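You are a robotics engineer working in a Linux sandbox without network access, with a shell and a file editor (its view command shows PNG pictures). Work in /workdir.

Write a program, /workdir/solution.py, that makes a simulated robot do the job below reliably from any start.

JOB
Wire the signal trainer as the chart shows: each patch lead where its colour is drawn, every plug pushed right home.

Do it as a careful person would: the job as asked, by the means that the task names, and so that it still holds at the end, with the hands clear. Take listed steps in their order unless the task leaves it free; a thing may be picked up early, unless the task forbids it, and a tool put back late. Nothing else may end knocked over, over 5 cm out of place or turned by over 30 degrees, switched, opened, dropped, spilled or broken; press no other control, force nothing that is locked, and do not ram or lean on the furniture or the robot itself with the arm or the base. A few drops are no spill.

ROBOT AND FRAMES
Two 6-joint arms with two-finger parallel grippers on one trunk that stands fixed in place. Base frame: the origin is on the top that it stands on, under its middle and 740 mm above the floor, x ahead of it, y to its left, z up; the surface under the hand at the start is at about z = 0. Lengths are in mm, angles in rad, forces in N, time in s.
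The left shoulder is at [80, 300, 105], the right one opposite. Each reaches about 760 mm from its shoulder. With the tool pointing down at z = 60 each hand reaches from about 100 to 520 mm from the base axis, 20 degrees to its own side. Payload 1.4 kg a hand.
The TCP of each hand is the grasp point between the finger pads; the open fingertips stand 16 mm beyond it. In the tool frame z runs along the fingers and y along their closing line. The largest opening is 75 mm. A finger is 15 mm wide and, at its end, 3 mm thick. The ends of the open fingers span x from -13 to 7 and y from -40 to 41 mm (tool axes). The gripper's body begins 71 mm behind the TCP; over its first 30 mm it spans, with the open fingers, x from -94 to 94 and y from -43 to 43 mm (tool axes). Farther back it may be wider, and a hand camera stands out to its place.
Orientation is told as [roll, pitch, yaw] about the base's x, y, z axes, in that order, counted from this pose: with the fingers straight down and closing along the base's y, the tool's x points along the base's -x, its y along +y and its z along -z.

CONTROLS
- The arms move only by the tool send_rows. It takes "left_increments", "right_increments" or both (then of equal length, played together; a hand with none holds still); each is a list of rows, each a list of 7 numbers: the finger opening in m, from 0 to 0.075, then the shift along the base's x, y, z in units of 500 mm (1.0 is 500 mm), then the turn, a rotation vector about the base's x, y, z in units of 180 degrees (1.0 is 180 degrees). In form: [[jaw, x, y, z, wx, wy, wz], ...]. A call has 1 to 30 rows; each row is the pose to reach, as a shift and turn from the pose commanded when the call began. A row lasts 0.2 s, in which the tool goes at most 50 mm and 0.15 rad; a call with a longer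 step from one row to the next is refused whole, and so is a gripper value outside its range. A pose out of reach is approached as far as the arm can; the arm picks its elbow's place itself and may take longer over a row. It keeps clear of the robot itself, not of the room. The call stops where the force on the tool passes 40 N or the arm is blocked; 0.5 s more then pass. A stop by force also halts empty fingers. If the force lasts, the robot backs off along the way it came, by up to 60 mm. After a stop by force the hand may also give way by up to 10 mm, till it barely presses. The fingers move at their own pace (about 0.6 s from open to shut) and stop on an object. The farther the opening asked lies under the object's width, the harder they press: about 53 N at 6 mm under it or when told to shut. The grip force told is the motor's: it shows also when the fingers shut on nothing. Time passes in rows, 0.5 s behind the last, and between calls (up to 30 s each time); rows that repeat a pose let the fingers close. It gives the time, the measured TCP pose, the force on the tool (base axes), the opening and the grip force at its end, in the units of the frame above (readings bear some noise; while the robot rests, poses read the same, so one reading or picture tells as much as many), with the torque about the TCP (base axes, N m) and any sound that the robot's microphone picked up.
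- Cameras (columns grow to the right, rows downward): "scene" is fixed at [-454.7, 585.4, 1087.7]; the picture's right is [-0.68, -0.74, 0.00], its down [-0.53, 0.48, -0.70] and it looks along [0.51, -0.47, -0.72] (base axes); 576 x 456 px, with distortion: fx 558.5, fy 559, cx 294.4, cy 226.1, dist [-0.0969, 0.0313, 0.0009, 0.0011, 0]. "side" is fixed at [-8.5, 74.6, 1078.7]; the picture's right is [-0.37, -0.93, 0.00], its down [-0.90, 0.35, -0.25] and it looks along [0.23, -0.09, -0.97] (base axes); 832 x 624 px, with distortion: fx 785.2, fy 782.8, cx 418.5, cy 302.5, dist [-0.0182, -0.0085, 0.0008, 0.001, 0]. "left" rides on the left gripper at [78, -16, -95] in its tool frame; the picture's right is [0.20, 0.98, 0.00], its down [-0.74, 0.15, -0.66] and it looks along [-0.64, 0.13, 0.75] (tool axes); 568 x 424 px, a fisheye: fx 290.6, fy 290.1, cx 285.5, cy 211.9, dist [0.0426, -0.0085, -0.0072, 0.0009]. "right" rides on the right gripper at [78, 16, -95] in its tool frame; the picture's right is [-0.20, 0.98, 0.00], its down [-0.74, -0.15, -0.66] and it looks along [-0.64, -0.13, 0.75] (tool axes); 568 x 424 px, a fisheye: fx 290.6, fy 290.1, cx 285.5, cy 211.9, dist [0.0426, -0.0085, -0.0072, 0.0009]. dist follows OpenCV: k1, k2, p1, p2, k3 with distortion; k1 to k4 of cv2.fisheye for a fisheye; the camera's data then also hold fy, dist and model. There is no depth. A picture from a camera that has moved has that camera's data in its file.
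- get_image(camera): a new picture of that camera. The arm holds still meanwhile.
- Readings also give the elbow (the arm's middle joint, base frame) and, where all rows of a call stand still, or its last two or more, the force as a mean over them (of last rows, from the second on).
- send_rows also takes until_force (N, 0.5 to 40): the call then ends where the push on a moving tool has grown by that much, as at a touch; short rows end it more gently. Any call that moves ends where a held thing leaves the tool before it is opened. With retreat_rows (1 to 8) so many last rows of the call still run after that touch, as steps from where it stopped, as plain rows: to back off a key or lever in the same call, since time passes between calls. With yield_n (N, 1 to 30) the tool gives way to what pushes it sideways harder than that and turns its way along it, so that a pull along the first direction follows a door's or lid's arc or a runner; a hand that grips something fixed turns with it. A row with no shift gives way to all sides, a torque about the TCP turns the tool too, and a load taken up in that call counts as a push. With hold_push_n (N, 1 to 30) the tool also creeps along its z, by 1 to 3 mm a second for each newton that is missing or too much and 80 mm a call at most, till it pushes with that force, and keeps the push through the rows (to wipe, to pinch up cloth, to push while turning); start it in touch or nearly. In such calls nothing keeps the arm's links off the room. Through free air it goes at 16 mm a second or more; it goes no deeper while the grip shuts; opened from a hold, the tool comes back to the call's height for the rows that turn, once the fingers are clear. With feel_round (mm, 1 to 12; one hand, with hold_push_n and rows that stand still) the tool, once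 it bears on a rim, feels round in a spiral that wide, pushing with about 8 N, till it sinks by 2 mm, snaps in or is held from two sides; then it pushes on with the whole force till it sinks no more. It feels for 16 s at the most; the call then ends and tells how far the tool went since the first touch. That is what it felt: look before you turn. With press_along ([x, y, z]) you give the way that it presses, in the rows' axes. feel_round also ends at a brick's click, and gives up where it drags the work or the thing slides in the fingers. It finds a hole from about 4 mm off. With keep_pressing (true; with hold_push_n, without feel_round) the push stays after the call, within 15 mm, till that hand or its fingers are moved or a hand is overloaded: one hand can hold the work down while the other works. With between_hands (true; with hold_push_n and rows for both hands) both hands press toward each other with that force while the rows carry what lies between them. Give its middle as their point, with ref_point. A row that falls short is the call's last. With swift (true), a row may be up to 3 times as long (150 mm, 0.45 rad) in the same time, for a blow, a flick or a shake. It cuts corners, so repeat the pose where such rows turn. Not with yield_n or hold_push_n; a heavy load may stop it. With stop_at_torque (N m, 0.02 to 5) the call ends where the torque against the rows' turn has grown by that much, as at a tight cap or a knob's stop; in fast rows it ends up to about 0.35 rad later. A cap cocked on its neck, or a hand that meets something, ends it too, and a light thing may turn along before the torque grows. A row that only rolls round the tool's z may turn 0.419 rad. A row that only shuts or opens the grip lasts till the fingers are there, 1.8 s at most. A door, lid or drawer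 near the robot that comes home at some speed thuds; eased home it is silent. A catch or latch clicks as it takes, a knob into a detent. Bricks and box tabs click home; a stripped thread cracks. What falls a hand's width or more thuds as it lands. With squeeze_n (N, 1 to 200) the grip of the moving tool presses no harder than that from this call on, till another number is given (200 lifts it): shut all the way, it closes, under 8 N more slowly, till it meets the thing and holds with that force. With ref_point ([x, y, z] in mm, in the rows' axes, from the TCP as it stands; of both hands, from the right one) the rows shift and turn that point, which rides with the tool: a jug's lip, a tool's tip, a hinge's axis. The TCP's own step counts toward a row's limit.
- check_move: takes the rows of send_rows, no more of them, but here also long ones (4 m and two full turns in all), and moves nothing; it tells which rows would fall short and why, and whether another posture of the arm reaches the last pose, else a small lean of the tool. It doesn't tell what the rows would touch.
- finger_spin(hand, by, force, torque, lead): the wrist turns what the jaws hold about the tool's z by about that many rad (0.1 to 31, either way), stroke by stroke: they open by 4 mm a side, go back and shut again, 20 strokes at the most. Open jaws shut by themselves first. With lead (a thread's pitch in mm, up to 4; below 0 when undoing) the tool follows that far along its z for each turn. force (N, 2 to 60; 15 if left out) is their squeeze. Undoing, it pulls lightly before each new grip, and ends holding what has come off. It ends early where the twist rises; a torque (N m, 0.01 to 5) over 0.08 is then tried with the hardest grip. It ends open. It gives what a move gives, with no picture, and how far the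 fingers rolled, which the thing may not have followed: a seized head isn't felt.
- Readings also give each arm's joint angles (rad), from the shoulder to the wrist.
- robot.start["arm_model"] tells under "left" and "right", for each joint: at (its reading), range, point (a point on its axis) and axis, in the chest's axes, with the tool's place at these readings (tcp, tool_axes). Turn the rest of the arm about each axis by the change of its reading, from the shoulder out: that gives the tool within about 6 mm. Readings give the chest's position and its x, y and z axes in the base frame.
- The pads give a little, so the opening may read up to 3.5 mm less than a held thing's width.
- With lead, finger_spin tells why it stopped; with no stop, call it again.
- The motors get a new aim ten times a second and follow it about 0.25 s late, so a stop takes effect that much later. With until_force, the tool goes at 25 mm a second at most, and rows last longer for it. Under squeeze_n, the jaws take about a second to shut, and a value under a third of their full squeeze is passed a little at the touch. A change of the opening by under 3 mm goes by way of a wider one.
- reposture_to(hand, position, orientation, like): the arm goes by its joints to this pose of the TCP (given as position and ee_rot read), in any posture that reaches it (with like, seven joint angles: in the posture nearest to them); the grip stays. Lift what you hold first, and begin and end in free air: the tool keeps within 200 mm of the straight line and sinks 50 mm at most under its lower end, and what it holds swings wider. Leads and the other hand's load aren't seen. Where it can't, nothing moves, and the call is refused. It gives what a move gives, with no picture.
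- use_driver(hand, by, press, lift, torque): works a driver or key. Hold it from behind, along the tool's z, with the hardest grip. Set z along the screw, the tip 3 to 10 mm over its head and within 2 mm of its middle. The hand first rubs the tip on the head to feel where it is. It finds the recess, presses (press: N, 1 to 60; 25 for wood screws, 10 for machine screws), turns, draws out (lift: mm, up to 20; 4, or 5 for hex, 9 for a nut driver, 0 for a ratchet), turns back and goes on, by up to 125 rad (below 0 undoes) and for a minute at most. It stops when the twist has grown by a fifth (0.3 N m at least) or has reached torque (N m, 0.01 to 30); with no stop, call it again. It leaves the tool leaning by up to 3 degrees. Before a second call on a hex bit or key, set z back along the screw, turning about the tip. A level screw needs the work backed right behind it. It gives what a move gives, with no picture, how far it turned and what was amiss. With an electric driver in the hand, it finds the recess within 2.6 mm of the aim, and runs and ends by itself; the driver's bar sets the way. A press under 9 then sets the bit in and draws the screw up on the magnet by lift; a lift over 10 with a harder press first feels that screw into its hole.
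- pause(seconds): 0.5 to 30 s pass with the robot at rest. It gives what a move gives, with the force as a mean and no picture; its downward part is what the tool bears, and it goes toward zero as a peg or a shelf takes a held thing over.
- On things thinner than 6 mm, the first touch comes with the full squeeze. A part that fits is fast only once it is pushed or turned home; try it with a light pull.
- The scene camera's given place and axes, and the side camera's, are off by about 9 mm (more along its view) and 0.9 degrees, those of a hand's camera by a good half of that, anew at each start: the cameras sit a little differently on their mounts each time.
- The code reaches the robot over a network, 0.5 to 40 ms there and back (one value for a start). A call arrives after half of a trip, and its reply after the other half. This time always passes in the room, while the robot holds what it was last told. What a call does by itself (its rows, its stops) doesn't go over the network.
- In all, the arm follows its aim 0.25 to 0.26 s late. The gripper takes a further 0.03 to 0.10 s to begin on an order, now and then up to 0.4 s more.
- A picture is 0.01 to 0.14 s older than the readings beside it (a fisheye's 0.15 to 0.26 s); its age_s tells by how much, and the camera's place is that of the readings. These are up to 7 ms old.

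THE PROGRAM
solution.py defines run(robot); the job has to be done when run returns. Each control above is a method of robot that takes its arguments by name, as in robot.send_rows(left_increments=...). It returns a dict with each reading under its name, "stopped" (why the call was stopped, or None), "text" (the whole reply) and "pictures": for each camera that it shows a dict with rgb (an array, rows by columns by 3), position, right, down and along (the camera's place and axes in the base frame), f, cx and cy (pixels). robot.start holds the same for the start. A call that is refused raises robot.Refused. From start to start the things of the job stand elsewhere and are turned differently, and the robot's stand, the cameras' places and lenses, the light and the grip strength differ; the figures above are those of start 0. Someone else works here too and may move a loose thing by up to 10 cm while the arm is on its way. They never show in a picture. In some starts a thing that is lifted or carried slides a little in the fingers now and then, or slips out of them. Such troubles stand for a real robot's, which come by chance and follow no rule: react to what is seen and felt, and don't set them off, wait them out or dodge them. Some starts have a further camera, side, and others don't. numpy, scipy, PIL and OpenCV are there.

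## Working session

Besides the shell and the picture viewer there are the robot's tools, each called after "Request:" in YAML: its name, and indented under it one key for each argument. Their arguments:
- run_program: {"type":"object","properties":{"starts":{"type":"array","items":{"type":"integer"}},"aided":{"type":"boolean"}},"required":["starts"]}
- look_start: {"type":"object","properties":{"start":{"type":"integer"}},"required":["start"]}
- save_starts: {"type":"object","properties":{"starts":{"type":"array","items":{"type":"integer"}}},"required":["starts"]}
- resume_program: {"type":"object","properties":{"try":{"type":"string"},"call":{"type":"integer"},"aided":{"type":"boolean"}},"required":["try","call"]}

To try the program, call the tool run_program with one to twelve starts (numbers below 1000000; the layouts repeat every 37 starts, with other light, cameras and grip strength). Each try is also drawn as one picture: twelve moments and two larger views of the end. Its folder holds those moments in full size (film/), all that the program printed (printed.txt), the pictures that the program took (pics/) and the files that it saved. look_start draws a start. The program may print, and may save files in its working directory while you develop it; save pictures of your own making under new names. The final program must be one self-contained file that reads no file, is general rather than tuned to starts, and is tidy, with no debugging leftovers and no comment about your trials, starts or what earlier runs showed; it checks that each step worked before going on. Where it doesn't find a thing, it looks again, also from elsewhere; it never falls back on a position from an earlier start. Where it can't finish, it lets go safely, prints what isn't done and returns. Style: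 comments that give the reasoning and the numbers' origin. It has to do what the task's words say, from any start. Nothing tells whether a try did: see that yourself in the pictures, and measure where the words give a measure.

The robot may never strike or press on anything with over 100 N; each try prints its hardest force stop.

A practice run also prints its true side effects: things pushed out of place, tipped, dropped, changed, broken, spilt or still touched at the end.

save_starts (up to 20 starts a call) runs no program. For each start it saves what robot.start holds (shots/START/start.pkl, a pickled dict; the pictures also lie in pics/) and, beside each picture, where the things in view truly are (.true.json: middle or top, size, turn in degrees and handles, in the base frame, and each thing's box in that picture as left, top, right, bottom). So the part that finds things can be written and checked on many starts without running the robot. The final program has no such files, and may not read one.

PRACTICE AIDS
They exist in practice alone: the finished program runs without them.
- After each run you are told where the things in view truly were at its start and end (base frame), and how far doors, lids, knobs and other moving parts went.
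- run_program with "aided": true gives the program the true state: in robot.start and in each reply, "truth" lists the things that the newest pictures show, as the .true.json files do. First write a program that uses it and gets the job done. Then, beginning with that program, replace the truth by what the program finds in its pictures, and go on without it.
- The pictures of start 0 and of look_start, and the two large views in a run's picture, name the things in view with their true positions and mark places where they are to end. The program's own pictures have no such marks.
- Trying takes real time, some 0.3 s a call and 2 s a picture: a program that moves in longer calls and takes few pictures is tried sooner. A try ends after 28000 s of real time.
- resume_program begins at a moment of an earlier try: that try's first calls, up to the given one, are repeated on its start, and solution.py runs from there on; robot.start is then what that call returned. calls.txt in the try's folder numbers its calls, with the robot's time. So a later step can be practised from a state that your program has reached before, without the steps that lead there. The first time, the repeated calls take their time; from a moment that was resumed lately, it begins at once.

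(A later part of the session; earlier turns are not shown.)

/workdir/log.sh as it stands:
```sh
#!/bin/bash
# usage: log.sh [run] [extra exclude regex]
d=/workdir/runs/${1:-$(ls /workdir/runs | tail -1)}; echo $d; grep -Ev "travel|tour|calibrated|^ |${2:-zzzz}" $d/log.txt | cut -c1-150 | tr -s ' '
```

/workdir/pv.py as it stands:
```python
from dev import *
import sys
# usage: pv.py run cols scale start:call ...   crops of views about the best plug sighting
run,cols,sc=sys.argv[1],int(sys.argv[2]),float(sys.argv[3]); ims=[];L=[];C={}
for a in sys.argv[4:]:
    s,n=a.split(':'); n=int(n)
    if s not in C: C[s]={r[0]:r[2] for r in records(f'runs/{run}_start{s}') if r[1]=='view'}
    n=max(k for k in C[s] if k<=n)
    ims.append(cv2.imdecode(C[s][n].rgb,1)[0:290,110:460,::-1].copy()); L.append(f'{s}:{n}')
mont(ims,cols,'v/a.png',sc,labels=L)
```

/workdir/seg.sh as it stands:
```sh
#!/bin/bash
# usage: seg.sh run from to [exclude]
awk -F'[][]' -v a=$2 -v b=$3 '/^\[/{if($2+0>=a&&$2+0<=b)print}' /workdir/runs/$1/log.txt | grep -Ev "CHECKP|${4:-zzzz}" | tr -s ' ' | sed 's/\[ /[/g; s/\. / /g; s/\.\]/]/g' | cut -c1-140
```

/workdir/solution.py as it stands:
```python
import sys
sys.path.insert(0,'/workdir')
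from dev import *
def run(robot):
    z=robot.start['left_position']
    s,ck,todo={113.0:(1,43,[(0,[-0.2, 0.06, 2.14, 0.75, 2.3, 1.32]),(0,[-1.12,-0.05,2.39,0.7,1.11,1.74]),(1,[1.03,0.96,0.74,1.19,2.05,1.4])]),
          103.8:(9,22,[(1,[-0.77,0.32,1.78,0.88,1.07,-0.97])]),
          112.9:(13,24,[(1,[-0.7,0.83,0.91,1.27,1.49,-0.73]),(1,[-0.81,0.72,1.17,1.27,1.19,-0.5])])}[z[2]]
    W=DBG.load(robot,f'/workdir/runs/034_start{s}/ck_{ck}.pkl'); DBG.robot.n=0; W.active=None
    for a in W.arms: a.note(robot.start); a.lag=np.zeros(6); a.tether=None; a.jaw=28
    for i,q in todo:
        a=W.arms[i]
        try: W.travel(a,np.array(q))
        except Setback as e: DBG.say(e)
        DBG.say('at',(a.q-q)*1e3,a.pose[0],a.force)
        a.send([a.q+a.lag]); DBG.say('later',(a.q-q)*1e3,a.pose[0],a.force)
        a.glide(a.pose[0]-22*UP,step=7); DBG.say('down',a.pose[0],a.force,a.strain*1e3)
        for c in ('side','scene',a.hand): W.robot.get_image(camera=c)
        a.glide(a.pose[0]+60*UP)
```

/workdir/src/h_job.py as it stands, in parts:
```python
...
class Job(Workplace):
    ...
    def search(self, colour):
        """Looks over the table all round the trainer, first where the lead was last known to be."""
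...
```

View /workdir/v/a.png

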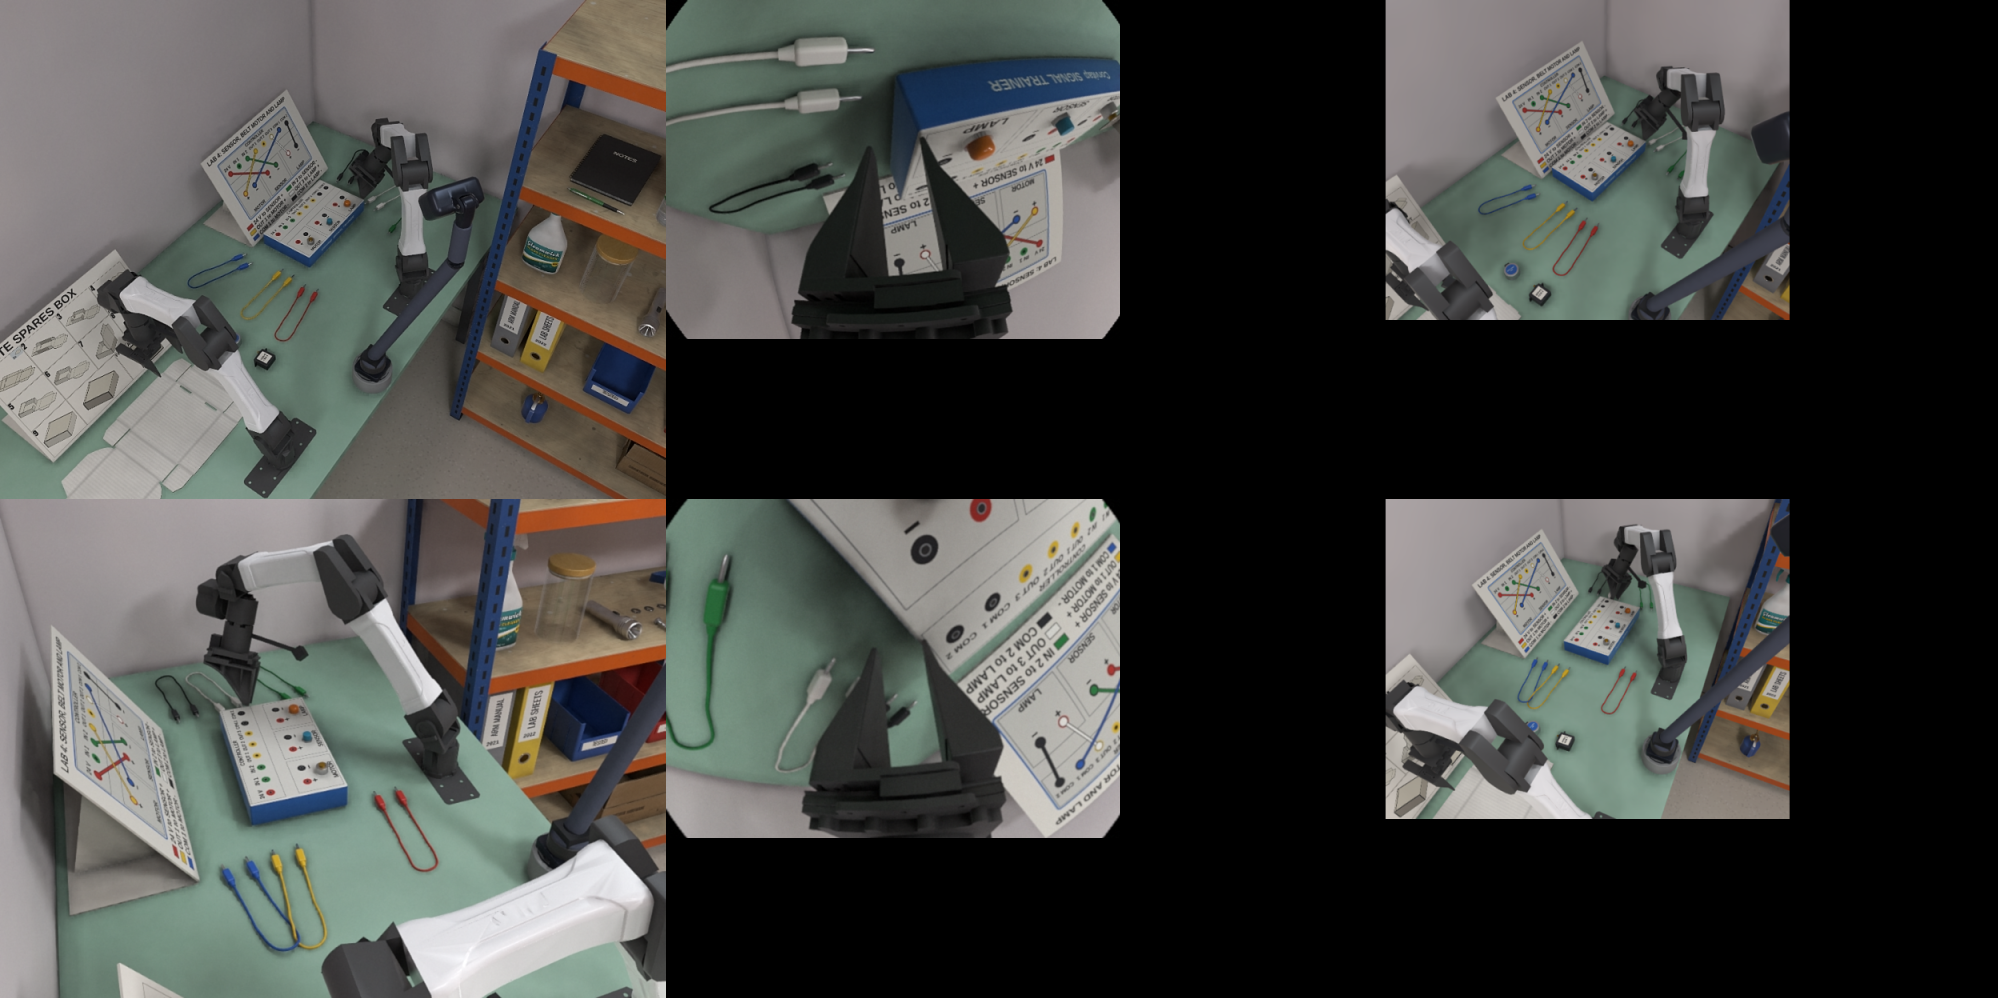

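```bash
cd /workdir; for s in 8 9 11 13; do echo "=== $s"; ./log.sh 034_start$s | grep -E "PLAN|SHIFT|SETBACK|heard|STOP" | sed 's/\[ /[/g; s/\. / /g; s/== //; s/cost //; s/ open 28.0//; s/ right//' | awk '/heard snap/{printf " OK"; next} {printf "\n%s", substr($0,1,72)}'; done
```

```text
=== 8

[25] PLAN red 10 0.48 1.72 slant 60.06 at [-226.6 164.2 6.1] roll 0.0 OK
[88] heard pop OK
[105] PLAN red 0 3.43 8.24 slant -80.06 at [-164.7 152.6 5.8] roll 9.95 OK
[155] PLAN yellow 8 1.54 2.96 slant 64.98 at [-79.2 239.1 6.8] roll -9.9 OK
[193] PLAN yellow 3 2.38 3.18 slant 75.05 at [-117.7 205.1 6.2] roll 0.0 OK
[223] PLAN blue 9 1.53 2.51 slant 64.97 at [-26.3 213.8 6.8] roll -9.95 OK
[267] PLAN blue 6 1.01 8.14 slant -54.89 at [42 189.6 6.5] roll -9.95
[275] SETBACK the plug was not gripped squarely
[283] PLAN blue 6 1.06 10.64 slant -60.01 at [38.6 192.7 6.3] roll -9.95
[285] SETBACK the fingers came down on something
[292] PLAN blue 6 2.13 7.55 slant -69.97 at [38.5 192.4 5.8] roll 0.0 OK
[326] PLAN green 11 1.11 2.25 slant 65.05 at [-175.1 -175.4 6.3] roll 0. OK
[358] PLAN green 2 1.79 4.49 slant -65.47 at [-161 -162.6 8.1] roll 0.0 OK
[399] PLAN white 12 2.67 4.04 slant 89.82 at [7.8 -241.4 7 ] roll 0.0 OK
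[438] PLAN white 5 2.6 5.21 slant 89.9 at [-83.7 -194.1 6.2] roll 0.0
[467] SETBACK the plug turned in the fingers
[486] PLAN white 5 1.42 5.98 slant 68.78 at [-107.1 -166.1 11.1] roll 0. OK
[541] PLAN black 7 3.4 4.69 slant 80.19 at [80.7 -185.9 6.8] roll 0.0
[544] SETBACK the fingers came down on something
[549] PLAN black 7 1.0 4.38 slant -54.86 at [84.5 -192 4 ] roll 0.0
[558] SETBACK the arm was held up on its way
[566] PLAN black 7 3.26 11.36 slant -66.82 at [84.2 -184.3 11.4] roll 9.
[579] SETBACK the arm was held up on its way
[587] PLAN black 7 2.59 8.71 slant -59.86 at [99.7 -168.6 6.2] roll 0.0
[589] SETBACK the fingers came down on something
[596] PLAN black 7 4.03 13.91 slant 90.52 at [83.3 -181.7 8.6] roll -9.9
[643] STOP stopped in row 6 (right hand): the held thing left the tool; 
[650] SETBACK the plug slipped from the fingers=== 9

[24] PLAN red 0 0.44 1.54 slant 60.0 at [-161.4 231.9 5.7] roll 0.0 OK
[69] PLAN red 10 2.46 3.18 slant 74.91 at [-125.5 197.7 6.3] roll 0.0 OK
[110] PLAN yellow 8 0.82 2.29 slant 65.03 at [-95.3 218.8 6.8] roll 0.0 OK
[144] PLAN yellow 3 3.49 8.5 slant 90.24 at [-48.3 175.4 15.8] roll -9.9 OK
[183] PLAN blue 9 3.84 6.84 slant 99.7 at [34 252.1 6.1] roll -9.95 OK
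[218] PLAN blue 6 0.12 11.24 slant -55.29 at [59.2 215.2 6.5] roll 0.0
[220] SETBACK the fingers came down on something
[227] PLAN blue 6 0.14 12.99 slant -55.22 at [59.6 214 6.4] roll 0.0 OK
[266] PLAN green 11 0.43 1.99 slant 60.06 at [-246.1 -123 6.4] roll 0.0 OK
[320] PLAN green 2 3.38 9.76 slant 101.28 at [-174.2 -146.5 12.1] roll 0 OK
[366] STOP stopped in row 11 (right hand): the arm was blocked; the comm
[372] PLAN white 12 1.17 1.91 slant 59.96 at [-123.8 -198.4 6.8] roll 9. OK
[416] SHIFT white 3.63 at [-121.3 -156 7 ] by [-52.1 -29.8 0 ] tool [0 0
[419] STOP stopped in row 12 (right hand): the force on the tool passed 
[425] SHIFT white 3.15 at [-122.5 -156.6 9.5] by [-30.2 -51.9 0 ] tool [
[436] PLAN white 5 5.73 18.31 slant 102.22 at [-120.2 -166.5 12 ] roll 9
[438] SETBACK the fingers came down on something
[447] PLAN white 5 5.88 19.36 slant 100.16 at [-118.8 -165.6 17.4] roll 
[449] SETBACK the fingers came down on something
[458] PLAN white 5 6.23 9.97 slant 89.85 at [-118.7 -165.5 16.5] open 20
[460] SETBACK the fingers came down on something
[469] PLAN white 5 6.55 10.05 slant 79.67 at [-119.1 -166.2 15.4] roll 1
[470] STOP stopped in row 13 (right hand): the force on the tool passed 
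[470] SETBACK the arm was held up on its way
[477] SHIFT white 5.24 at [-118.9 -167 7.5] by [-30.2 -51.9 0 ] tool [2.
[490] PLAN white 5 6.53 11.94 slant 93.52 at [-118.5 -166.4 13.2] open 2 OK
[536] PLAN black 7 3.89 9.1 slant 100.31 at [20.1 -230.7 7.1] roll 9.95 OK
[604] SETBACK no loose black plug was found
[621] SETBACK no loose black plug was found
[638] SETBACK no loose black plug was found
[655] SETBACK no loose black plug was found
[672] SETBACK no loose black plug was found=== 11

[26] PLAN red 0 0.92 1.67 slant 64.93 at [-25.4 198.7 6 ] roll 0.0 OK
[60] PLAN red 10 2.38 3.04 slant 75.01 at [-59.3 187.2 6 ] roll 0.0 OK
[92] PLAN yellow 8 2.21 3.61 slant 74.79 at [22.3 245.1 6.8] roll -9.95 OK
[129] PLAN yellow 3 0.03 5.02 slant -55.38 at [71.2 194.5 6.8] roll 0.0
[131] SETBACK the fingers came down on something
[138] PLAN yellow 3 1.26 4.84 slant -50.47 at [72.1 191.5 6.7] roll 0.0
[182] STOP stopped in row 14 (right hand): the force on the tool passed  OK
[188] PLAN blue 9 1.78 3.16 slant 70.09 at [96.3 161.3 6.3] roll -9.95 OK
[228] SHIFT blue 1.82 at [116.6 147 6.5] by [-25.2 54.5 0 ] tool [0 0 -1
[239] PLAN blue 6 0.01 9.72 slant -54.95 at [111.9 168.4 6.3] roll 0.0 OK
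[306] PLAN green 11 2.54 4.03 slant 89.86 at [-78.1 -232.9 7.1] roll 0.0 OK
[341] PLAN green 2 2.55 6.02 slant -75.0 at [-133.2 -181.9 6.4] roll -9. OK
[387] PLAN white 5 2.54 4.08 slant 89.75 at [-11.3 -221.5 7.9] roll 0.0
[389] SETBACK the fingers came down on something
[396] PLAN white 12 3.42 5.0 slant 79.76 at [-10.8 -222.8 7.5] roll 9.95 OK
[435] PLAN white 5 0.92 5.33 slant -55.42 at [109.5 -168.7 7.4] roll 0.0
[455] SETBACK the plug turned in the fingers
[463] PLAN white 5 2.4 4.86 slant 67.04 at [27.8 -179.7 13.3] roll 9.95
[556] SETBACK the pin did not find socket OUT 3
[566] PLAN white 5 2.26 3.87 slant 64.65 at [27.7 -194.9 12 ] roll 9.95 OK
[622] PLAN black 7 1.09 7.49 slant -69.97 at [38.8 -246.5 5 ] roll 0.0 OK
[668] PLAN black 13 0.0 3.0 slant -54.16 at [-64.9 -222.4 11.6] roll 0.0 OK=== 13

[26] PLAN red 10 0.37 1.24 slant 60.04 at [-185.5 156.1 5.9] roll 0.0 OK
[68] PLAN red 0 4.01 19.77 slant 119.87 at [-160 152.2 6.1] roll 0.0
[71] SETBACK the fingers came down on something
[78] PLAN red 0 4.4 21.3 slant 119.79 at [-160.4 151.5 6.2] roll 0.0
[81] SETBACK the fingers came down on something
[88] PLAN red 0 4.68 23.62 slant 119.76 at [-160.4 151.9 6.2] roll 0.0
[91] SETBACK the fingers came down on something
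[98] PLAN red 0 4.71 22.21 slant 119.75 at [-160.3 151.8 6.2] roll 0.0
[101] SETBACK the fingers came down on something
[108] PLAN red 0 5.26 24.13 slant 119.88 at [-160.2 151.8 6.1] roll -9.9
[125] SETBACK no clear way for the arm
[131] PLAN yellow 8 1.1 2.12 slant 60.05 at [-19.8 239 6.8] roll -9.95 OK
[169] PLAN yellow 3 5.43 6.81 slant -55.29 at [80.6 188.6 6.9] open 20.0
[171] SETBACK the fingers came down on something
[178] PLAN yellow 3 5.84 7.72 slant -55.29 at [80.4 187.5 6.9] open 20.0 OK
[220] PLAN blue 9 2.48 4.51 slant -64.84 at [94.4 218.2 6.3] open 20.0 r OK
[267] PLAN blue 6 4.95 5.94 slant 70.19 at [-89.8 205.4 18.2] roll 0.0 OK
[298] PLAN green 11 2.54 3.93 slant 89.87 at [-112.1 -216.8 6.1] roll 0. OK
[330] PLAN green 2 0.0 1.5 slant -47.89 at [-135 -203.2 14.2] roll 0.0
[372] SETBACK the plug turned in the fingers
[391] SETBACK no loose green plug was found
[406] SHIFT green 5.53 at [-118.7 -153.7 40.1] by [-28.7 -52.7 0 ] tool 
[433] SETBACK the green plug does not stay where it was seen
[455] PLAN green 2 6.94 16.22 slant -43.84 at [-81.8 -157.7 15.5] open 2 OK
[489] PLAN white 5 3.34 6.31 slant 99.79 at [31.2 -217.4 7.9] roll 0.0 OK
[551] SETBACK the white plug does not stay where it was seen
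[572] SHIFT white 2.59 at [-26.9 -157.7 16.6] by [31.3 -51.2 0 ] tool [3
[581] PLAN white 12 9.53 13.72 slant 100.1 at [-16.6 -158.9 6.1] open 20
[583] SETBACK the fingers came down on something
[596] SHIFT white 4.63 at [-19.5 -160.3 15 ] by [52.7 -28.7 0 ] tool [0 
[605] SHIFT white 6.92 at [-15.4 -160.7 5.7] by [-14.4 -26.3 0 ] tool [0
[616] PLAN white 12 2.14 5.13 slant -54.87 at [-23 -176.6 16.4] roll 9.9 OK
[648] SETBACK the arm was held up on its way
[654] SETBACK the arm was held up on its way
[661] SHIFT black 6.61 at [82.1 -230.6 4 ] by [-30 -0.7 0 ] tool [1.3 -3
[662] SETBACK the arm was held up on its way
[668] SETBACK the arm was held up on its way
[673] SHIFT black 5.34 at [81.6 -229.9 5.1] by [-30 -0.7 0 ] tool [2.4 1
[687] SETBACK the arm was held up on its way
```

```bash
cd /workdir; python3 pv.py 034 6 .95 1:819 1:828 1:832 1:834 1:837 1:857 3:60 3:64 3:66 3:455 3:461 3:464 4:799 5:171 5:232 5:383 5:640 9:416 9:436 13:562 13:581 4:420 4:672 4:167
```

```text
(no output)
```

View /workdir/v/a.png

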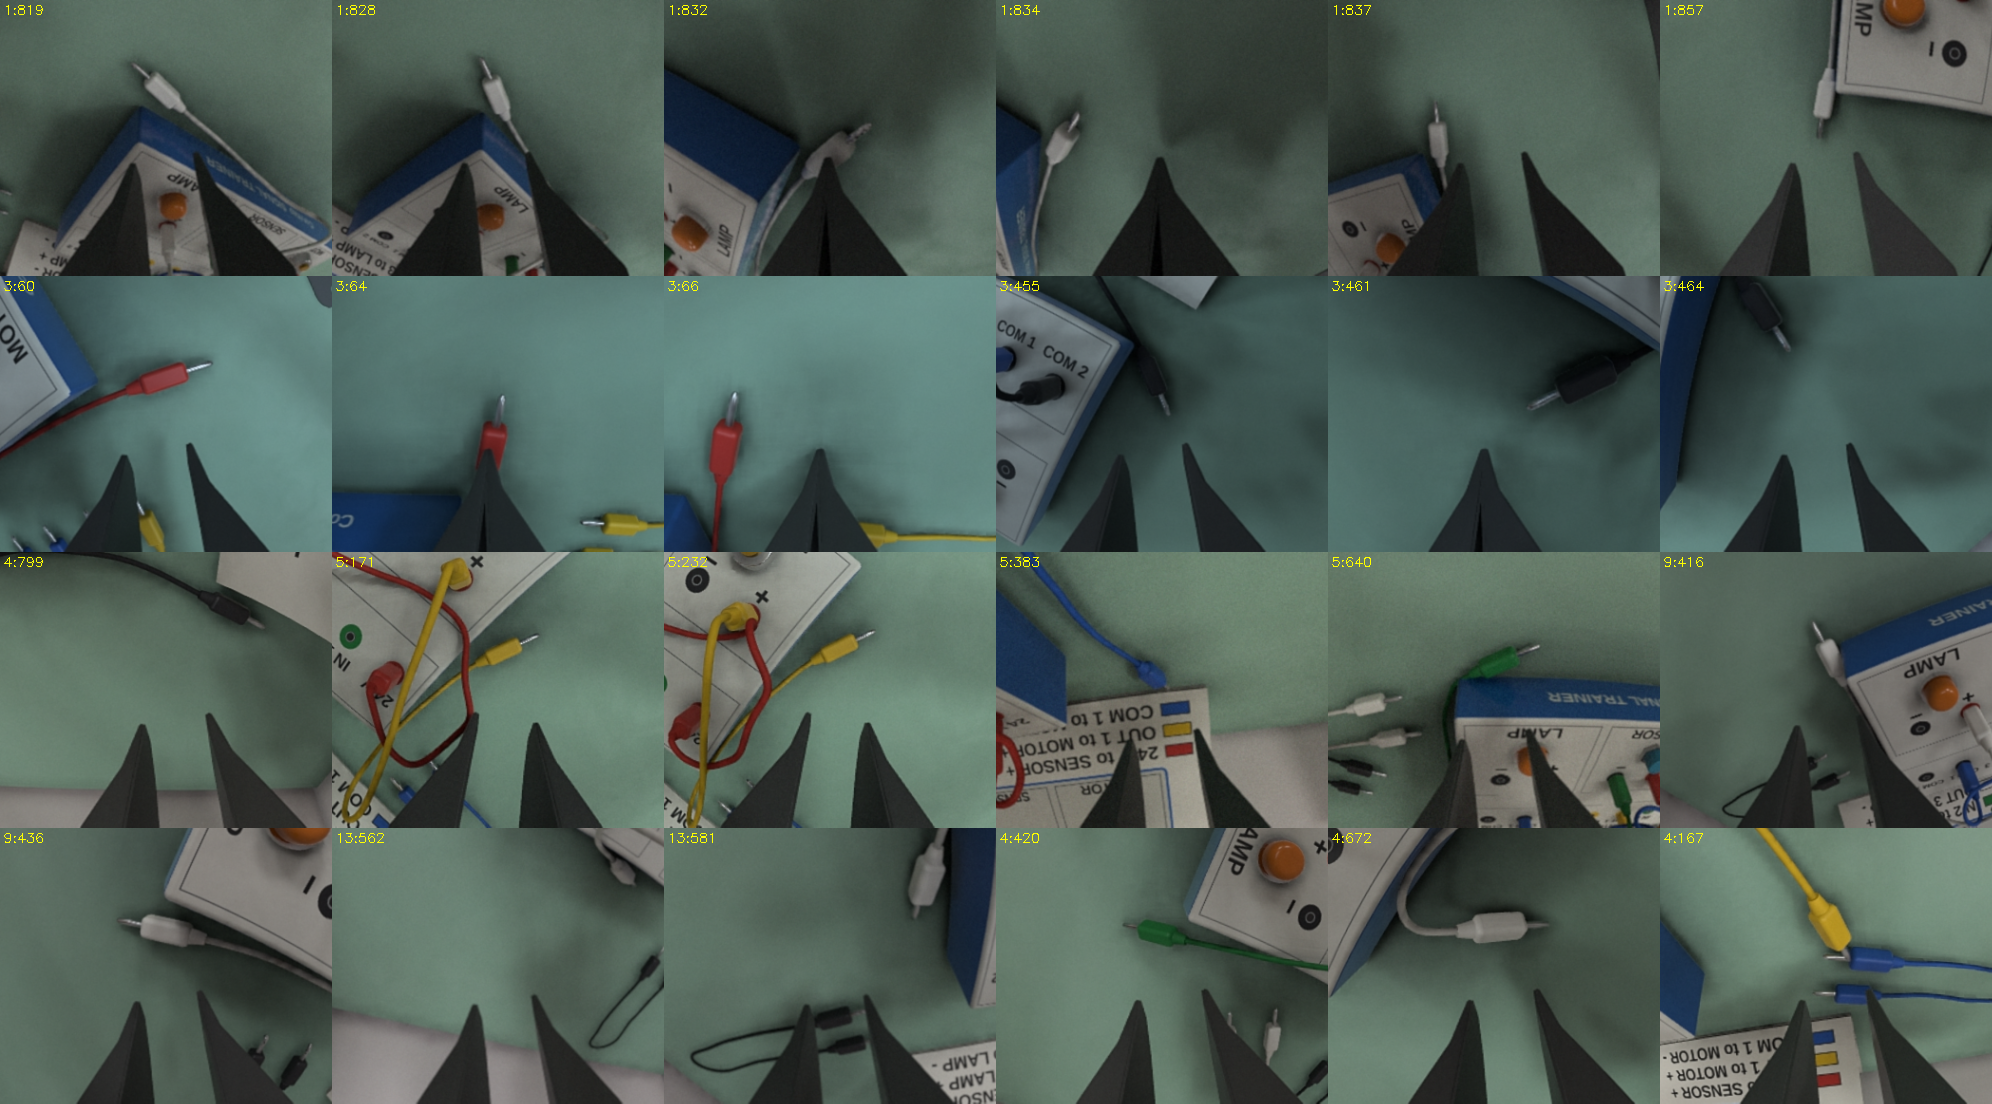

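```bash
cd /workdir; X="travel|plans|plugs"; ./seg.sh 034_start4 167 180 "$X"; ./seg.sh 034_start4 420 433 "$X"| cut -c1-80; ./seg.sh 034_start4 672 685 "$X" | cut -c1-80;  ./seg.sh 034_start2 437 450 "$X"| cut -c1-80; ./seg.sh 034_start5 171 178 "$X"| cut -c1-80; ./seg.sh 034_start5 243 250 "$X"| cut -c1-80; ./seg.sh 034_start1 201 209 "$X"| cut -c1-80; ./seg.sh 034_start8 267 275 "$X"| cut -c1-80; ./seg.sh 034_start1 837 850 "$X"| cut -c1-80
```

```text
[167] == PLAN yellow 3 right cost 0.0 3.97 slant -50.51 at [19.6 227.6 9.8] open 28.0 roll 0.0
[169] down [-1.5 -0.9 7.9] [1.4 -1.2 3.9]
[170] down [-1.3 -0.9 0.4] [-7.4 -5.6 13.2]
[173] gripped [0.7 0.7 0.5] 16.1 7.0
[175] gripped [2.5 3.8 1.3] 16.4 6.9
[177] gripped [2.5 3.9 1.3] 16.1 6.9
[179] gripped [2.1 5.3 2 ] 16.1 6.8
[180] SETBACK the plug was not gripped squarely
[420] == PLAN green 2 right cost 1.19 3.22 slant -59.07 at [-139 -165.5 18.5] op
[422] down [0.4 -1.2 5.7] [-0.6 -0.3 3.3]
[423] down [-0.4 0.3 -0.4] [1.7 1 2.5]
[426] gripped [-0.2 0.2 -0.6] 15.1 5.6
[428] gripped [-0.1 0.3 -0.3] 15.1 5.7
[430] gripped [0.8 0.1 0.8] 15.1 4.8
[432] gripped [0.9 0.1 0.8] 15.1 5.2
[433] SETBACK the plug was not gripped squarely
[672] == PLAN white 5 right cost 0.66 3.62 slant -48.89 at [-61.4 -190.9 20.6] o
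[674] down [-0.2 -0.6 8.6] [-0.3 1.4 2.7]
[675] down [-0.4 -0.1 -1 ] [2.4 0.6 3.1]
[678] gripped [0.7 0.6 -1.1] 16.1 6.8
[680] gripped [0.8 0.5 -0.9] 16.1 6.8
[682] gripped [0.8 0.4 -1 ] 16.1 7.0
[684] gripped [1.6 0.5 0.5] 16.1 7.0
[685] SETBACK the plug was not gripped squarely
[437] == PLAN blue 6 left cost 0.13 4.61 slant -55.07 at [22 190.6 7.6] open 28.
[439] down [-0 -0.9 9 ] [0.5 1.4 4.1]
[440] down [-1 -0.6 -1 ] [-2.5 0.3 12.5]
[443] gripped [3.3 -3 0.2] 15.9 6.4
[445] gripped [3.4 -2.5 -0 ] 15.9 6.1
[447] gripped [3.3 -3.1 0.1] 15.9 7.2
[449] gripped [3.6 -2.4 -0.2] 15.9 6.8
[450] SETBACK the plug was not gripped squarely
[171] == PLAN yellow 3 left cost 5.45 9.15 slant 79.85 at [-59.4 168.1 6 ] open 
[173] down [-3.9 -1.4 6 ] [-0.1 -0.4 3 ]
[174] down [-0.6 -0.5 0.8] [2.3 0.1 8 ]
[177] gripped [2.5 -1.8 -0.1] 2.5 20.1
[178] SETBACK the plug was not gripped squarely
[243] == PLAN yellow 3 left cost 4.72 8.04 slant 79.99 at [-83.5 174.2 5.6] open
[245] down [-0.7 1.6 6.9] [1.3 1.5 4.3]
[246] down [-0.7 1.6 0.7] [0.5 3.3 11.1]
[249] gripped [-0.5 4.6 0.2] 3.2 5.6
[250] SETBACK the plug was not gripped squarely
[201] == PLAN yellow 3 left cost 1.68 3.47 slant -50.07 at [-128.2 180.2 6.8] op
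[204] down [1.7 -0.4 7.8] [-1.3 -0.7 3.4]
[205] down [0.5 0.8 -0.1] [-5.2 -3.3 12 ]
[208] gripped [1.1 1.8 0.6] 6.5 4.3
[209] STOP stopped in row 4 (left hand): the held thing left the tool; the comma
[209] SETBACK the plug was not gripped squarely
[267] == PLAN blue 6 right cost 1.01 8.14 slant -54.89 at [42 189.6 6.5] open 28
[270] down [0.6 -2.2 4.9] [-0.2 -0.4 3.3]
[271] down [0.7 -1.1 0.3] [-0.9 -0.7 9.5]
[274] gripped [2.2 1.3 1 ] 12.5 5.2
[275] SETBACK the plug was not gripped squarely
[837] == PLAN white 5 right cost 9.52 22.77 slant 100.01 at [-145.4 -151.9 7 ] o
[839] down [-0.2 -0.6 5.6] [-0.6 1.1 2.1]
[840] down [-1 -0.4 -0 ] [-2.7 0.9 15.2]
[843] gripped [3.6 2.2 1 ] 13.7 7.5
[845] gripped [3.9 2.1 1 ] 13.7 7.6
[847] gripped [4 2.2 1.1] 13.7 7.3
[849] gripped [4.1 2.2 1.2] 13.7 7.9
[850] STOP stopped in row 5 (right hand): the held thing left the tool; the comm
[850] SETBACK the plug was not gripped squarely
```

```bash
cd /workdir; X="travel|plans|plugs|down|gripped|pivot "; ./seg.sh 034_start1 358 430 "$X" | cut -c1-110; echo; ./seg.sh 034_start4 570 620 "$X"| cut -c1-110; echo;  ./seg.sh 034_start5 552 590 "$X"| cut -c1-110; echo; ./seg.sh 034_start1 1045 1080 "$X"| cut -c1-110
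```

```text
[361] pivoted at [-138.2 126 88.3] wound, spare [148.2 117.4]
[362] held [8.7 0 18.9] 20 -> [4.3 -0.8 15.2] 16 sc 19 far 27@-59 w 11.8 truth [-9 1 13.7] 62
[364] hover [-2.4 -0.7 -6.3] side -54.74 wound, spare [164.1 45.8]
[365] held [4.3 -0.8 15.2] 16 -> [4.3 -1 15.5] 15 sc 27 far 34@44 w 10.9 truth [4.8 -3.8 11.2] -58
[365] sight 6 tip-hole [-4.5 0.3 12.6] mouth-kin [1.4 -0.9 0.8]
[372] peck 0.98 [0.6 0.4 -5.6] [-1.7 0 0.8]
[373] press 8 [-5.9 -1 -21.3] [1.2 -0.8 3.6] 
[374] press 22.0 [-10.2 -2.5 -27.9] [0.3 -1.1 16.5] 
[376] snap
[379] sway 21.29
[382] held [4.3 -1 15.5] 15 -> [4.1 -1.1 15.9] 15 sc 28 far 33@56 w 10.9 truth [5 -4 11.1] -58
[382] sight 6 tip-hole [0.2 0.4 17.1] mouth-kin [0.7 -1.7 0.9]
[388] peck 0.05 [-1.5 -0.8 -8.2] [-1.6 -0.5 0.8]
[389] press 22.0 [-9.6 -4 -28 ] [-0.5 -0.8 12.7] 
[391] snap
[394] sway 21.7
[397] held [4.1 -1.1 15.9] 15 -> [4.1 -1 16.6] 15 sc 30 far 33@-59 w 10.9 truth [-3.6 -4.1 13.5] 87
[397] sight 6 tip-hole [-0.4 -1.8 18.3] mouth-kin [0.1 -2.1 1.2]
[404] peck 0.73 [-2.4 0.5 -7.9] [-4.3 -1.3 -0.5]
[405] press 22.0 [-11.9 -3 -28.7] [-2 0.4 12.8] 
[407] snap
[410] sway 20.94
[413] held [4.1 -1 16.6] 15 -> [3.6 -1.1 17 ] 14 sc 29 far 30@0 w 10.9 truth [4.3 -4.3 11.6] -58
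[413] sight 6 tip-hole [-2.2 -0.3 18.3] mouth-kin [0.4 -2.1 1.1]
[417] peck 0.51 [-1.4 0.5 -6.7] [-2.4 0 2 ]
[418] press 22.0 [-9.6 -4.2 -28.8] [-1.5 -1.3 13.3] 
[420] snap
[423] sway 14.39
[426] held [3.6 -1.1 17 ] 14 -> [2.9 -1.2 17.2] 13 sc 29 far 32@-58 w 10.9 truth [6.1 -3.8 10.7] -58
[426] sight 6 tip-hole [-1.1 -1.3 18.7] mouth-kin [-0 -0.2 1.2]
[430] peck 0.56 [-2 -0.2 -8.9] [0.3 -0.7 2.7]

[575] pivoted at [19.1 -151.5 88.1] wound, spare [-119.3 102.9]
[576] held [9.1 0 18.4] 20 -> [5.6 -0.6 15.1] 17 sc 45 far 46@17 w 11.7 truth [9.7 1.8 13.5] 14
[578] hover [-0.9 0.8 2.6] side 176.29 wound, spare [15.7 156.8]
[579] held [5.6 -0.6 15.1] 17 -> [3.1 -0.7 12.7] 16 sc 35 far 40@17 w 10.9 truth [9.2 -2.6 12 ] 14
[579] sight 5 tip-hole [0.5 -0.6 24.9] mouth-kin [0.6 0.9 0.7]
[586] peck 1.2 [-1.3 -1 -3 ] [-6.3 1.3 10.2]
[587] press 8 [-1.8 -1.3 -3.1] [0.6 -1.4 16.9] snap
[590] held [4.5 -0.4 9.7] 16 -> [4.2 -0.4 9.2] 14 sc 16 far 22@40 w 10.9 truth [9 -2.1 11.7] 14
[590] sight 5 tip-hole [-2.5 0.8 19.3] mouth-kin [0.1 0.5 0.8]
[597] peck 0.75 [-0.8 0.8 -0.1] [-5.4 3.1 10.4]
[600] held [4 -0.4 9.6] 14 -> [7.7 0.2 8 ] 38 sc 19 far 35@38 w 10.9 truth [9.2 -1.7 11.6] 14
[600] sight 5 tip-hole [-18.4 2.3 21.2] mouth-kin [0.3 0.4 0.7]
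[605] peck 0.32 [-1.7 0.3 -4.5] [-8.8 4 11.3]
[606] press 8 [-2.7 0.5 -5.2] [-5.4 -0.9 18.1] snap
[609] held [9.9 0.7 2.4] 38 -> [9.9 0.7 2.4] 38 sc -7 far 6@15 w 10.9 truth [5.6 -1.5 13.1] 60
[609] sight 5 tip-hole [-1.8 0.1 16.3] mouth-kin [-0.2 0.5 -0.3]
[614] peck 0.52 [-1.8 -0.2 -0.2] [-10 2.8 13.4]
[617] held [9.7 0.6 3 ] 38 -> [9.7 0.6 3 ] 38 sc -1 far 4@-40 w 10.9 truth [5.7 -2.9 13 ] 58
[617] sight 5 tip-hole [-0.8 -1.1 18 ] mouth-kin [0.2 2 -0.1]

[554] pivoted at [-110.8 -146.7 86 ] wound, spare [147 50.4]
[555] held [-0.8 0 18.9] 19 -> [-3.2 0.5 19.6] 22 sc 56 far 55@23 w 11.9 truth [-0.8 1.4 20.1] 22
[558] hover [7.8 1.4 -13.8] side -99.25 wound, spare [145.5 119.2]
[559] held [-3.2 0.5 19.6] 22 -> [-3.9 0.9 19.5] 21 sc 19 far 20@21 w 11.0 truth [-2.4 -1 21.1] 22
[559] sight 2 tip-hole [7 0.6 5.9] mouth-kin [-1 2.1 0.7]
[563] peck 0.46 [-3 -1.3 -1 ] [-3.6 -3.8 2.8]
[566] held [-3.5 1 18.9] 21 -> [-3 1.3 19.8] 22 sc 36 far 37@24 w 11.0 truth [-3.5 -1.1 21 ] 22
[566] sight 2 tip-hole [-2.1 -1.4 15 ] mouth-kin [-0.9 1.1 0.5]
[573] peck 0.44 [-0.8 -1.5 -1.4] [-3.6 -1.8 0.1]
[576] held [-2.3 1.4 18.5] 22 -> [-2.2 1.7 18.5] 22 sc 25 far 28@22 w 11.0 truth [-3.1 -1.8 20.9] 21
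[576] sight 2 tip-hole [-0.3 -2.1 13 ] mouth-kin [-1.8 1.1 0.4]
[583] peck 0.41 [-1.3 -0.5 -0.1] [-3.6 -3.2 0.9]
[586] held [-2.5 1.6 19.1] 22 -> [-3.2 1.8 18.3] 21 sc 26 far 30@5 w 11.0 truth [-4.5 0.5 21 ] 22
[586] sight 2 tip-hole [0.3 2.6 26.1] mouth-kin [-0 -0.1 0.5]

[1046] pivoted at [22 -146.4 86.3] wound, spare [4.2 275 ]
[1047] held [0.1 0 19.5] 21 -> [-0.9 -0 22 ] 25 sc 50 far 51@25 w 11.8
[1049] hover [-0.9 2.5 3.5] side -179.6 wound, spare [-85.1 275 ]
[1050] held [-0.9 -0 22 ] 25 -> [-0.7 -0.3 22.6] 22 sc 40 far 44@23 w 10.9
[1050] sight 7 tip-hole [-3.1 0.1 22.6] mouth-kin [2.9 2.7 0.1]
[1054] peck 0.21 [-0.1 0.5 -2.9] [-8.3 -3.9 2.6]
[1055] press 8 [0.2 -0.1 -3.6] [1.4 1.5 14.4] 
[1058] held [0.7 0 19.5] 22 -> [1.2 0.4 18.5] 19 sc 21 far 30@79 w 10.9
[1058] sight 7 tip-hole [-0.3 1.9 18.3] mouth-kin [4.8 0 -2 ]
[1065] peck 0.63 [-1 0.4 -5.4] [-6.5 -1.2 1.9]
[1066] press 8 [-1.7 2.1 -7.6] [2.9 0 14.6] 
[1069] held [3.6 1 13.1] 19 -> [3.5 1.3 13.9] 21 sc 18 far 21@28 w 10.9
[1069] no print
[1073] peck 0.43 [0.4 0.6 3.5] [-7 -3.7 5.5]
[1076] held [1.3 0.7 19.1] 21 -> [1 0.5 19.2] 22 sc 27 far 24@22 w 10.9
[1076] sight 7 tip-hole [-2 -3.1 19.5] mouth-kin [1.7 2.2 0.4]
```

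```bash
cd /workdir; python3 pv.py 034 6 .95 1:362 1:365 1:382 1:397 1:426 1:586 4:575 4:579 4:600 4:627 5:555 5:559 5:576 5:725 5:765 5:829 5:904 5:953 1:1047 1:1050 1:1076 11:493 11:520 2:240
```

```text
(no output)
```

View /workdir/v/a.png

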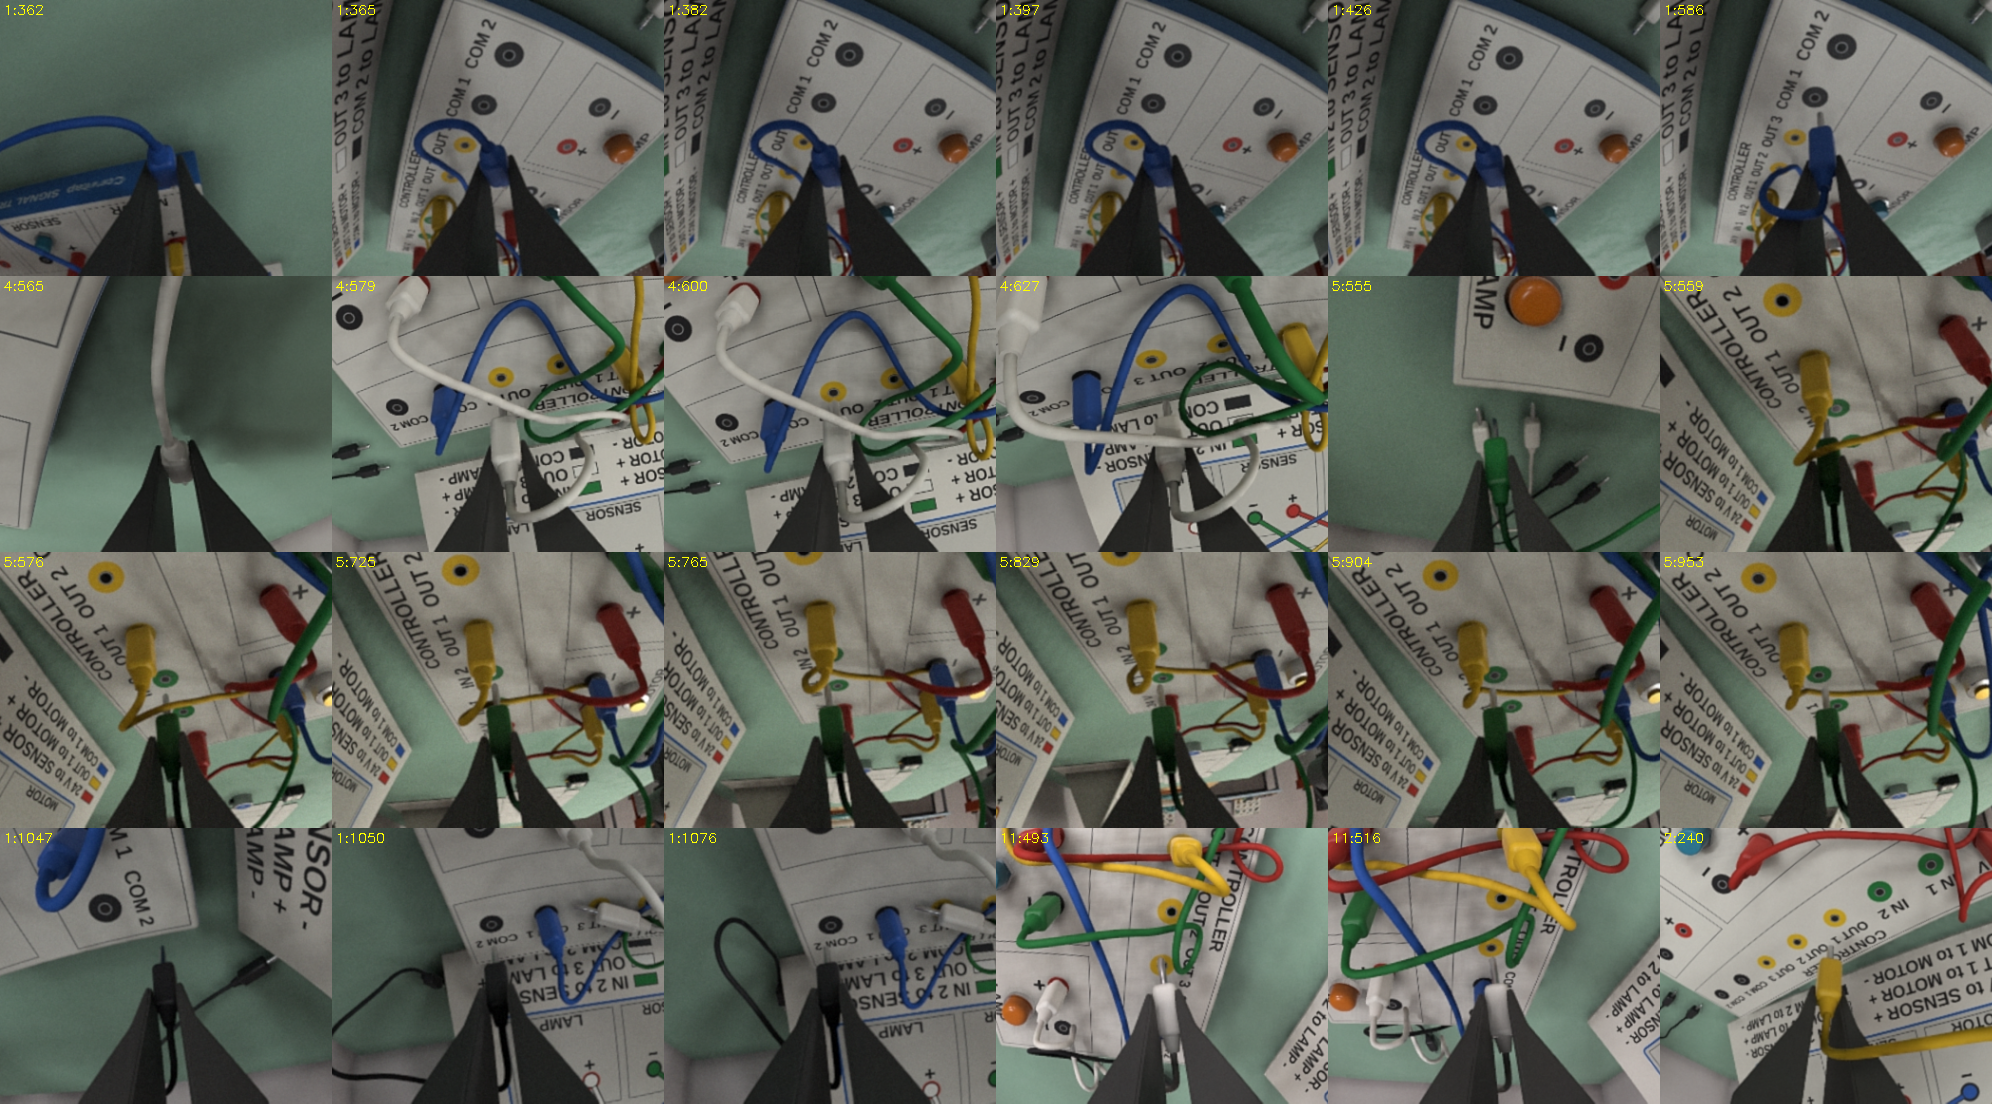

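```bash
cd /workdir; for s in 1 2 3 4 5 7 8 9 10 11 13 19; do d=runs/034_start$s; echo $s $(stat -c %y $d/solution.py | cut -c12-19) $(ls -tr $d/pics/* | head -1 | xargs stat -c %y | cut -c12-19) $(stat -c %y $d/log.txt | cut -c12-19) $(grep CHECKP $d/log.txt | tail -1 | cut -d' ' -f4-); done; ./seg.sh 034_start1 344 362 "travel|plans" | cut -c1-100; python3 - <<'E'
import re,glob,numpy as np
X={'M':[],'P':[]}
for f in glob.glob('/workdir/runs/034_start*/log.txt'):
    k=None
    for l in open(f):
        m=re.search(r'PLAN.*slant (\S+)',l)
        if m: k='MP'[float(m[1])>0]
        m=re.search(r'HOME grip \[(.*?)\] (\S+)',l)
        if m: X[k].append([float(x) for x in m[1].split()]+[float(m[2])])
for k,v in X.items(): v=np.array(v); print(k,len(v)); print(np.percentile(v,[0,10,50,90,100],axis=0).round(1).T)
E
```

```text
1 00:55:21 00:00:00 01:55:32 t 2355.4 wall 3491.86 moves,pics [3070.1 188. ] cpu 165.33
2 00:55:42 00:00:00 01:28:47 t 1668.6 wall 1873.84 moves,pics [1519.8 145.8] cpu 128.0
3 00:55:20 00:00:00 01:18:09 t 907.3 wall 1148.0 moves,pics [913.9 86.6] cpu 79.19
4 00:55:41 00:00:00 01:36:05 t 1797.5 wall 2392.11 moves,pics [2007.8 146.1] cpu 156.51
5 00:55:19 00:00:00 02:06:05 t 2378.0 wall 4094.31 moves,pics [3638.9 195. ] cpu 166.77
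7 00:55:02 00:00:00 00:57:47
8 00:55:02 00:00:00 01:27:25 t 1121.8 wall 1676.73 moves,pics [1426.8 104.9] cpu 96.35
9 00:55:42 00:00:00 01:26:26 t 1295.7 wall 1814.37 moves,pics [1514.5 127.4] cpu 107.1
10 00:55:02 00:00:00 00:55:15
11 00:55:00 00:00:00 01:31:32 t 1273.2 wall 2063.14 moves,pics [1820.2 104.2] cpu 86.45
13 00:55:20 00:00:00 01:26:22 t 1391.0 wall 1809.51 moves,pics [1427.7 153.9] cpu 155.11
19 00:55:40 00:00:00 00:58:21
[344] plugs blue q0.81! [-4 205 6] 27
[344] == PLAN blue 6 right cost 1.22 6.59 slant -55.28 at [-4 204.7 6.4] open 28.0 roll 0.0
[346] down [1.9 0.6 7.6] [4.5 6.8 2.6]
[347] down [1 0.3 2 ] [5.7 10.4 6.2]
[350] gripped [2 1.2 1.9] 11.8 5.4
[352] taken [-3 0 15.2] -55 truth [-0.1 -2.2 15.4] -55
[355] pivot 2 1.0 short 0.68 -6.97 11.8 5.8
[356] pivot 4 1.14 short -5.97 2.1 11.8 5.2
[357] pivot 6 0.0 short 3.31 -0.16 11.8 5.4
[358] pivot 7 0.66 short -2.52 -0.95 11.8 4.8
[359] pivot 8 0.16 short 3.13 0.89 11.8 6.0
[360] pivot 8 0.78 short -0.19 -0.24 11.8 5.4
[361] pivoted at [-138.2 126 88.3] wound, spare [148.2 117.4]
[362] held [8.7 0 18.9] 20 -> [4.3 -0.8 15.2] 16 sc 19 far 27@-59 w 11.8 truth [-9 1 13.7] 62
M 35
[[ 2.5  6.8  8.5 10.2 12.3]
 [-0.8 -0.5  0.1  1.2  1.5]
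 [ 8.5 11.7 15.5 17.5 21.7]
 [ 7.  10.8 19.  23.6 29. ]]
P 53
[[-6.2 -4.9 -2.2 -0.3  4. ]
 [-1.3 -0.4  0.7  1.2  2.1]
 [14.2 16.7 19.7 23.8 26.8]
 [ 3.  16.  21.  27.8 34. ]]
```

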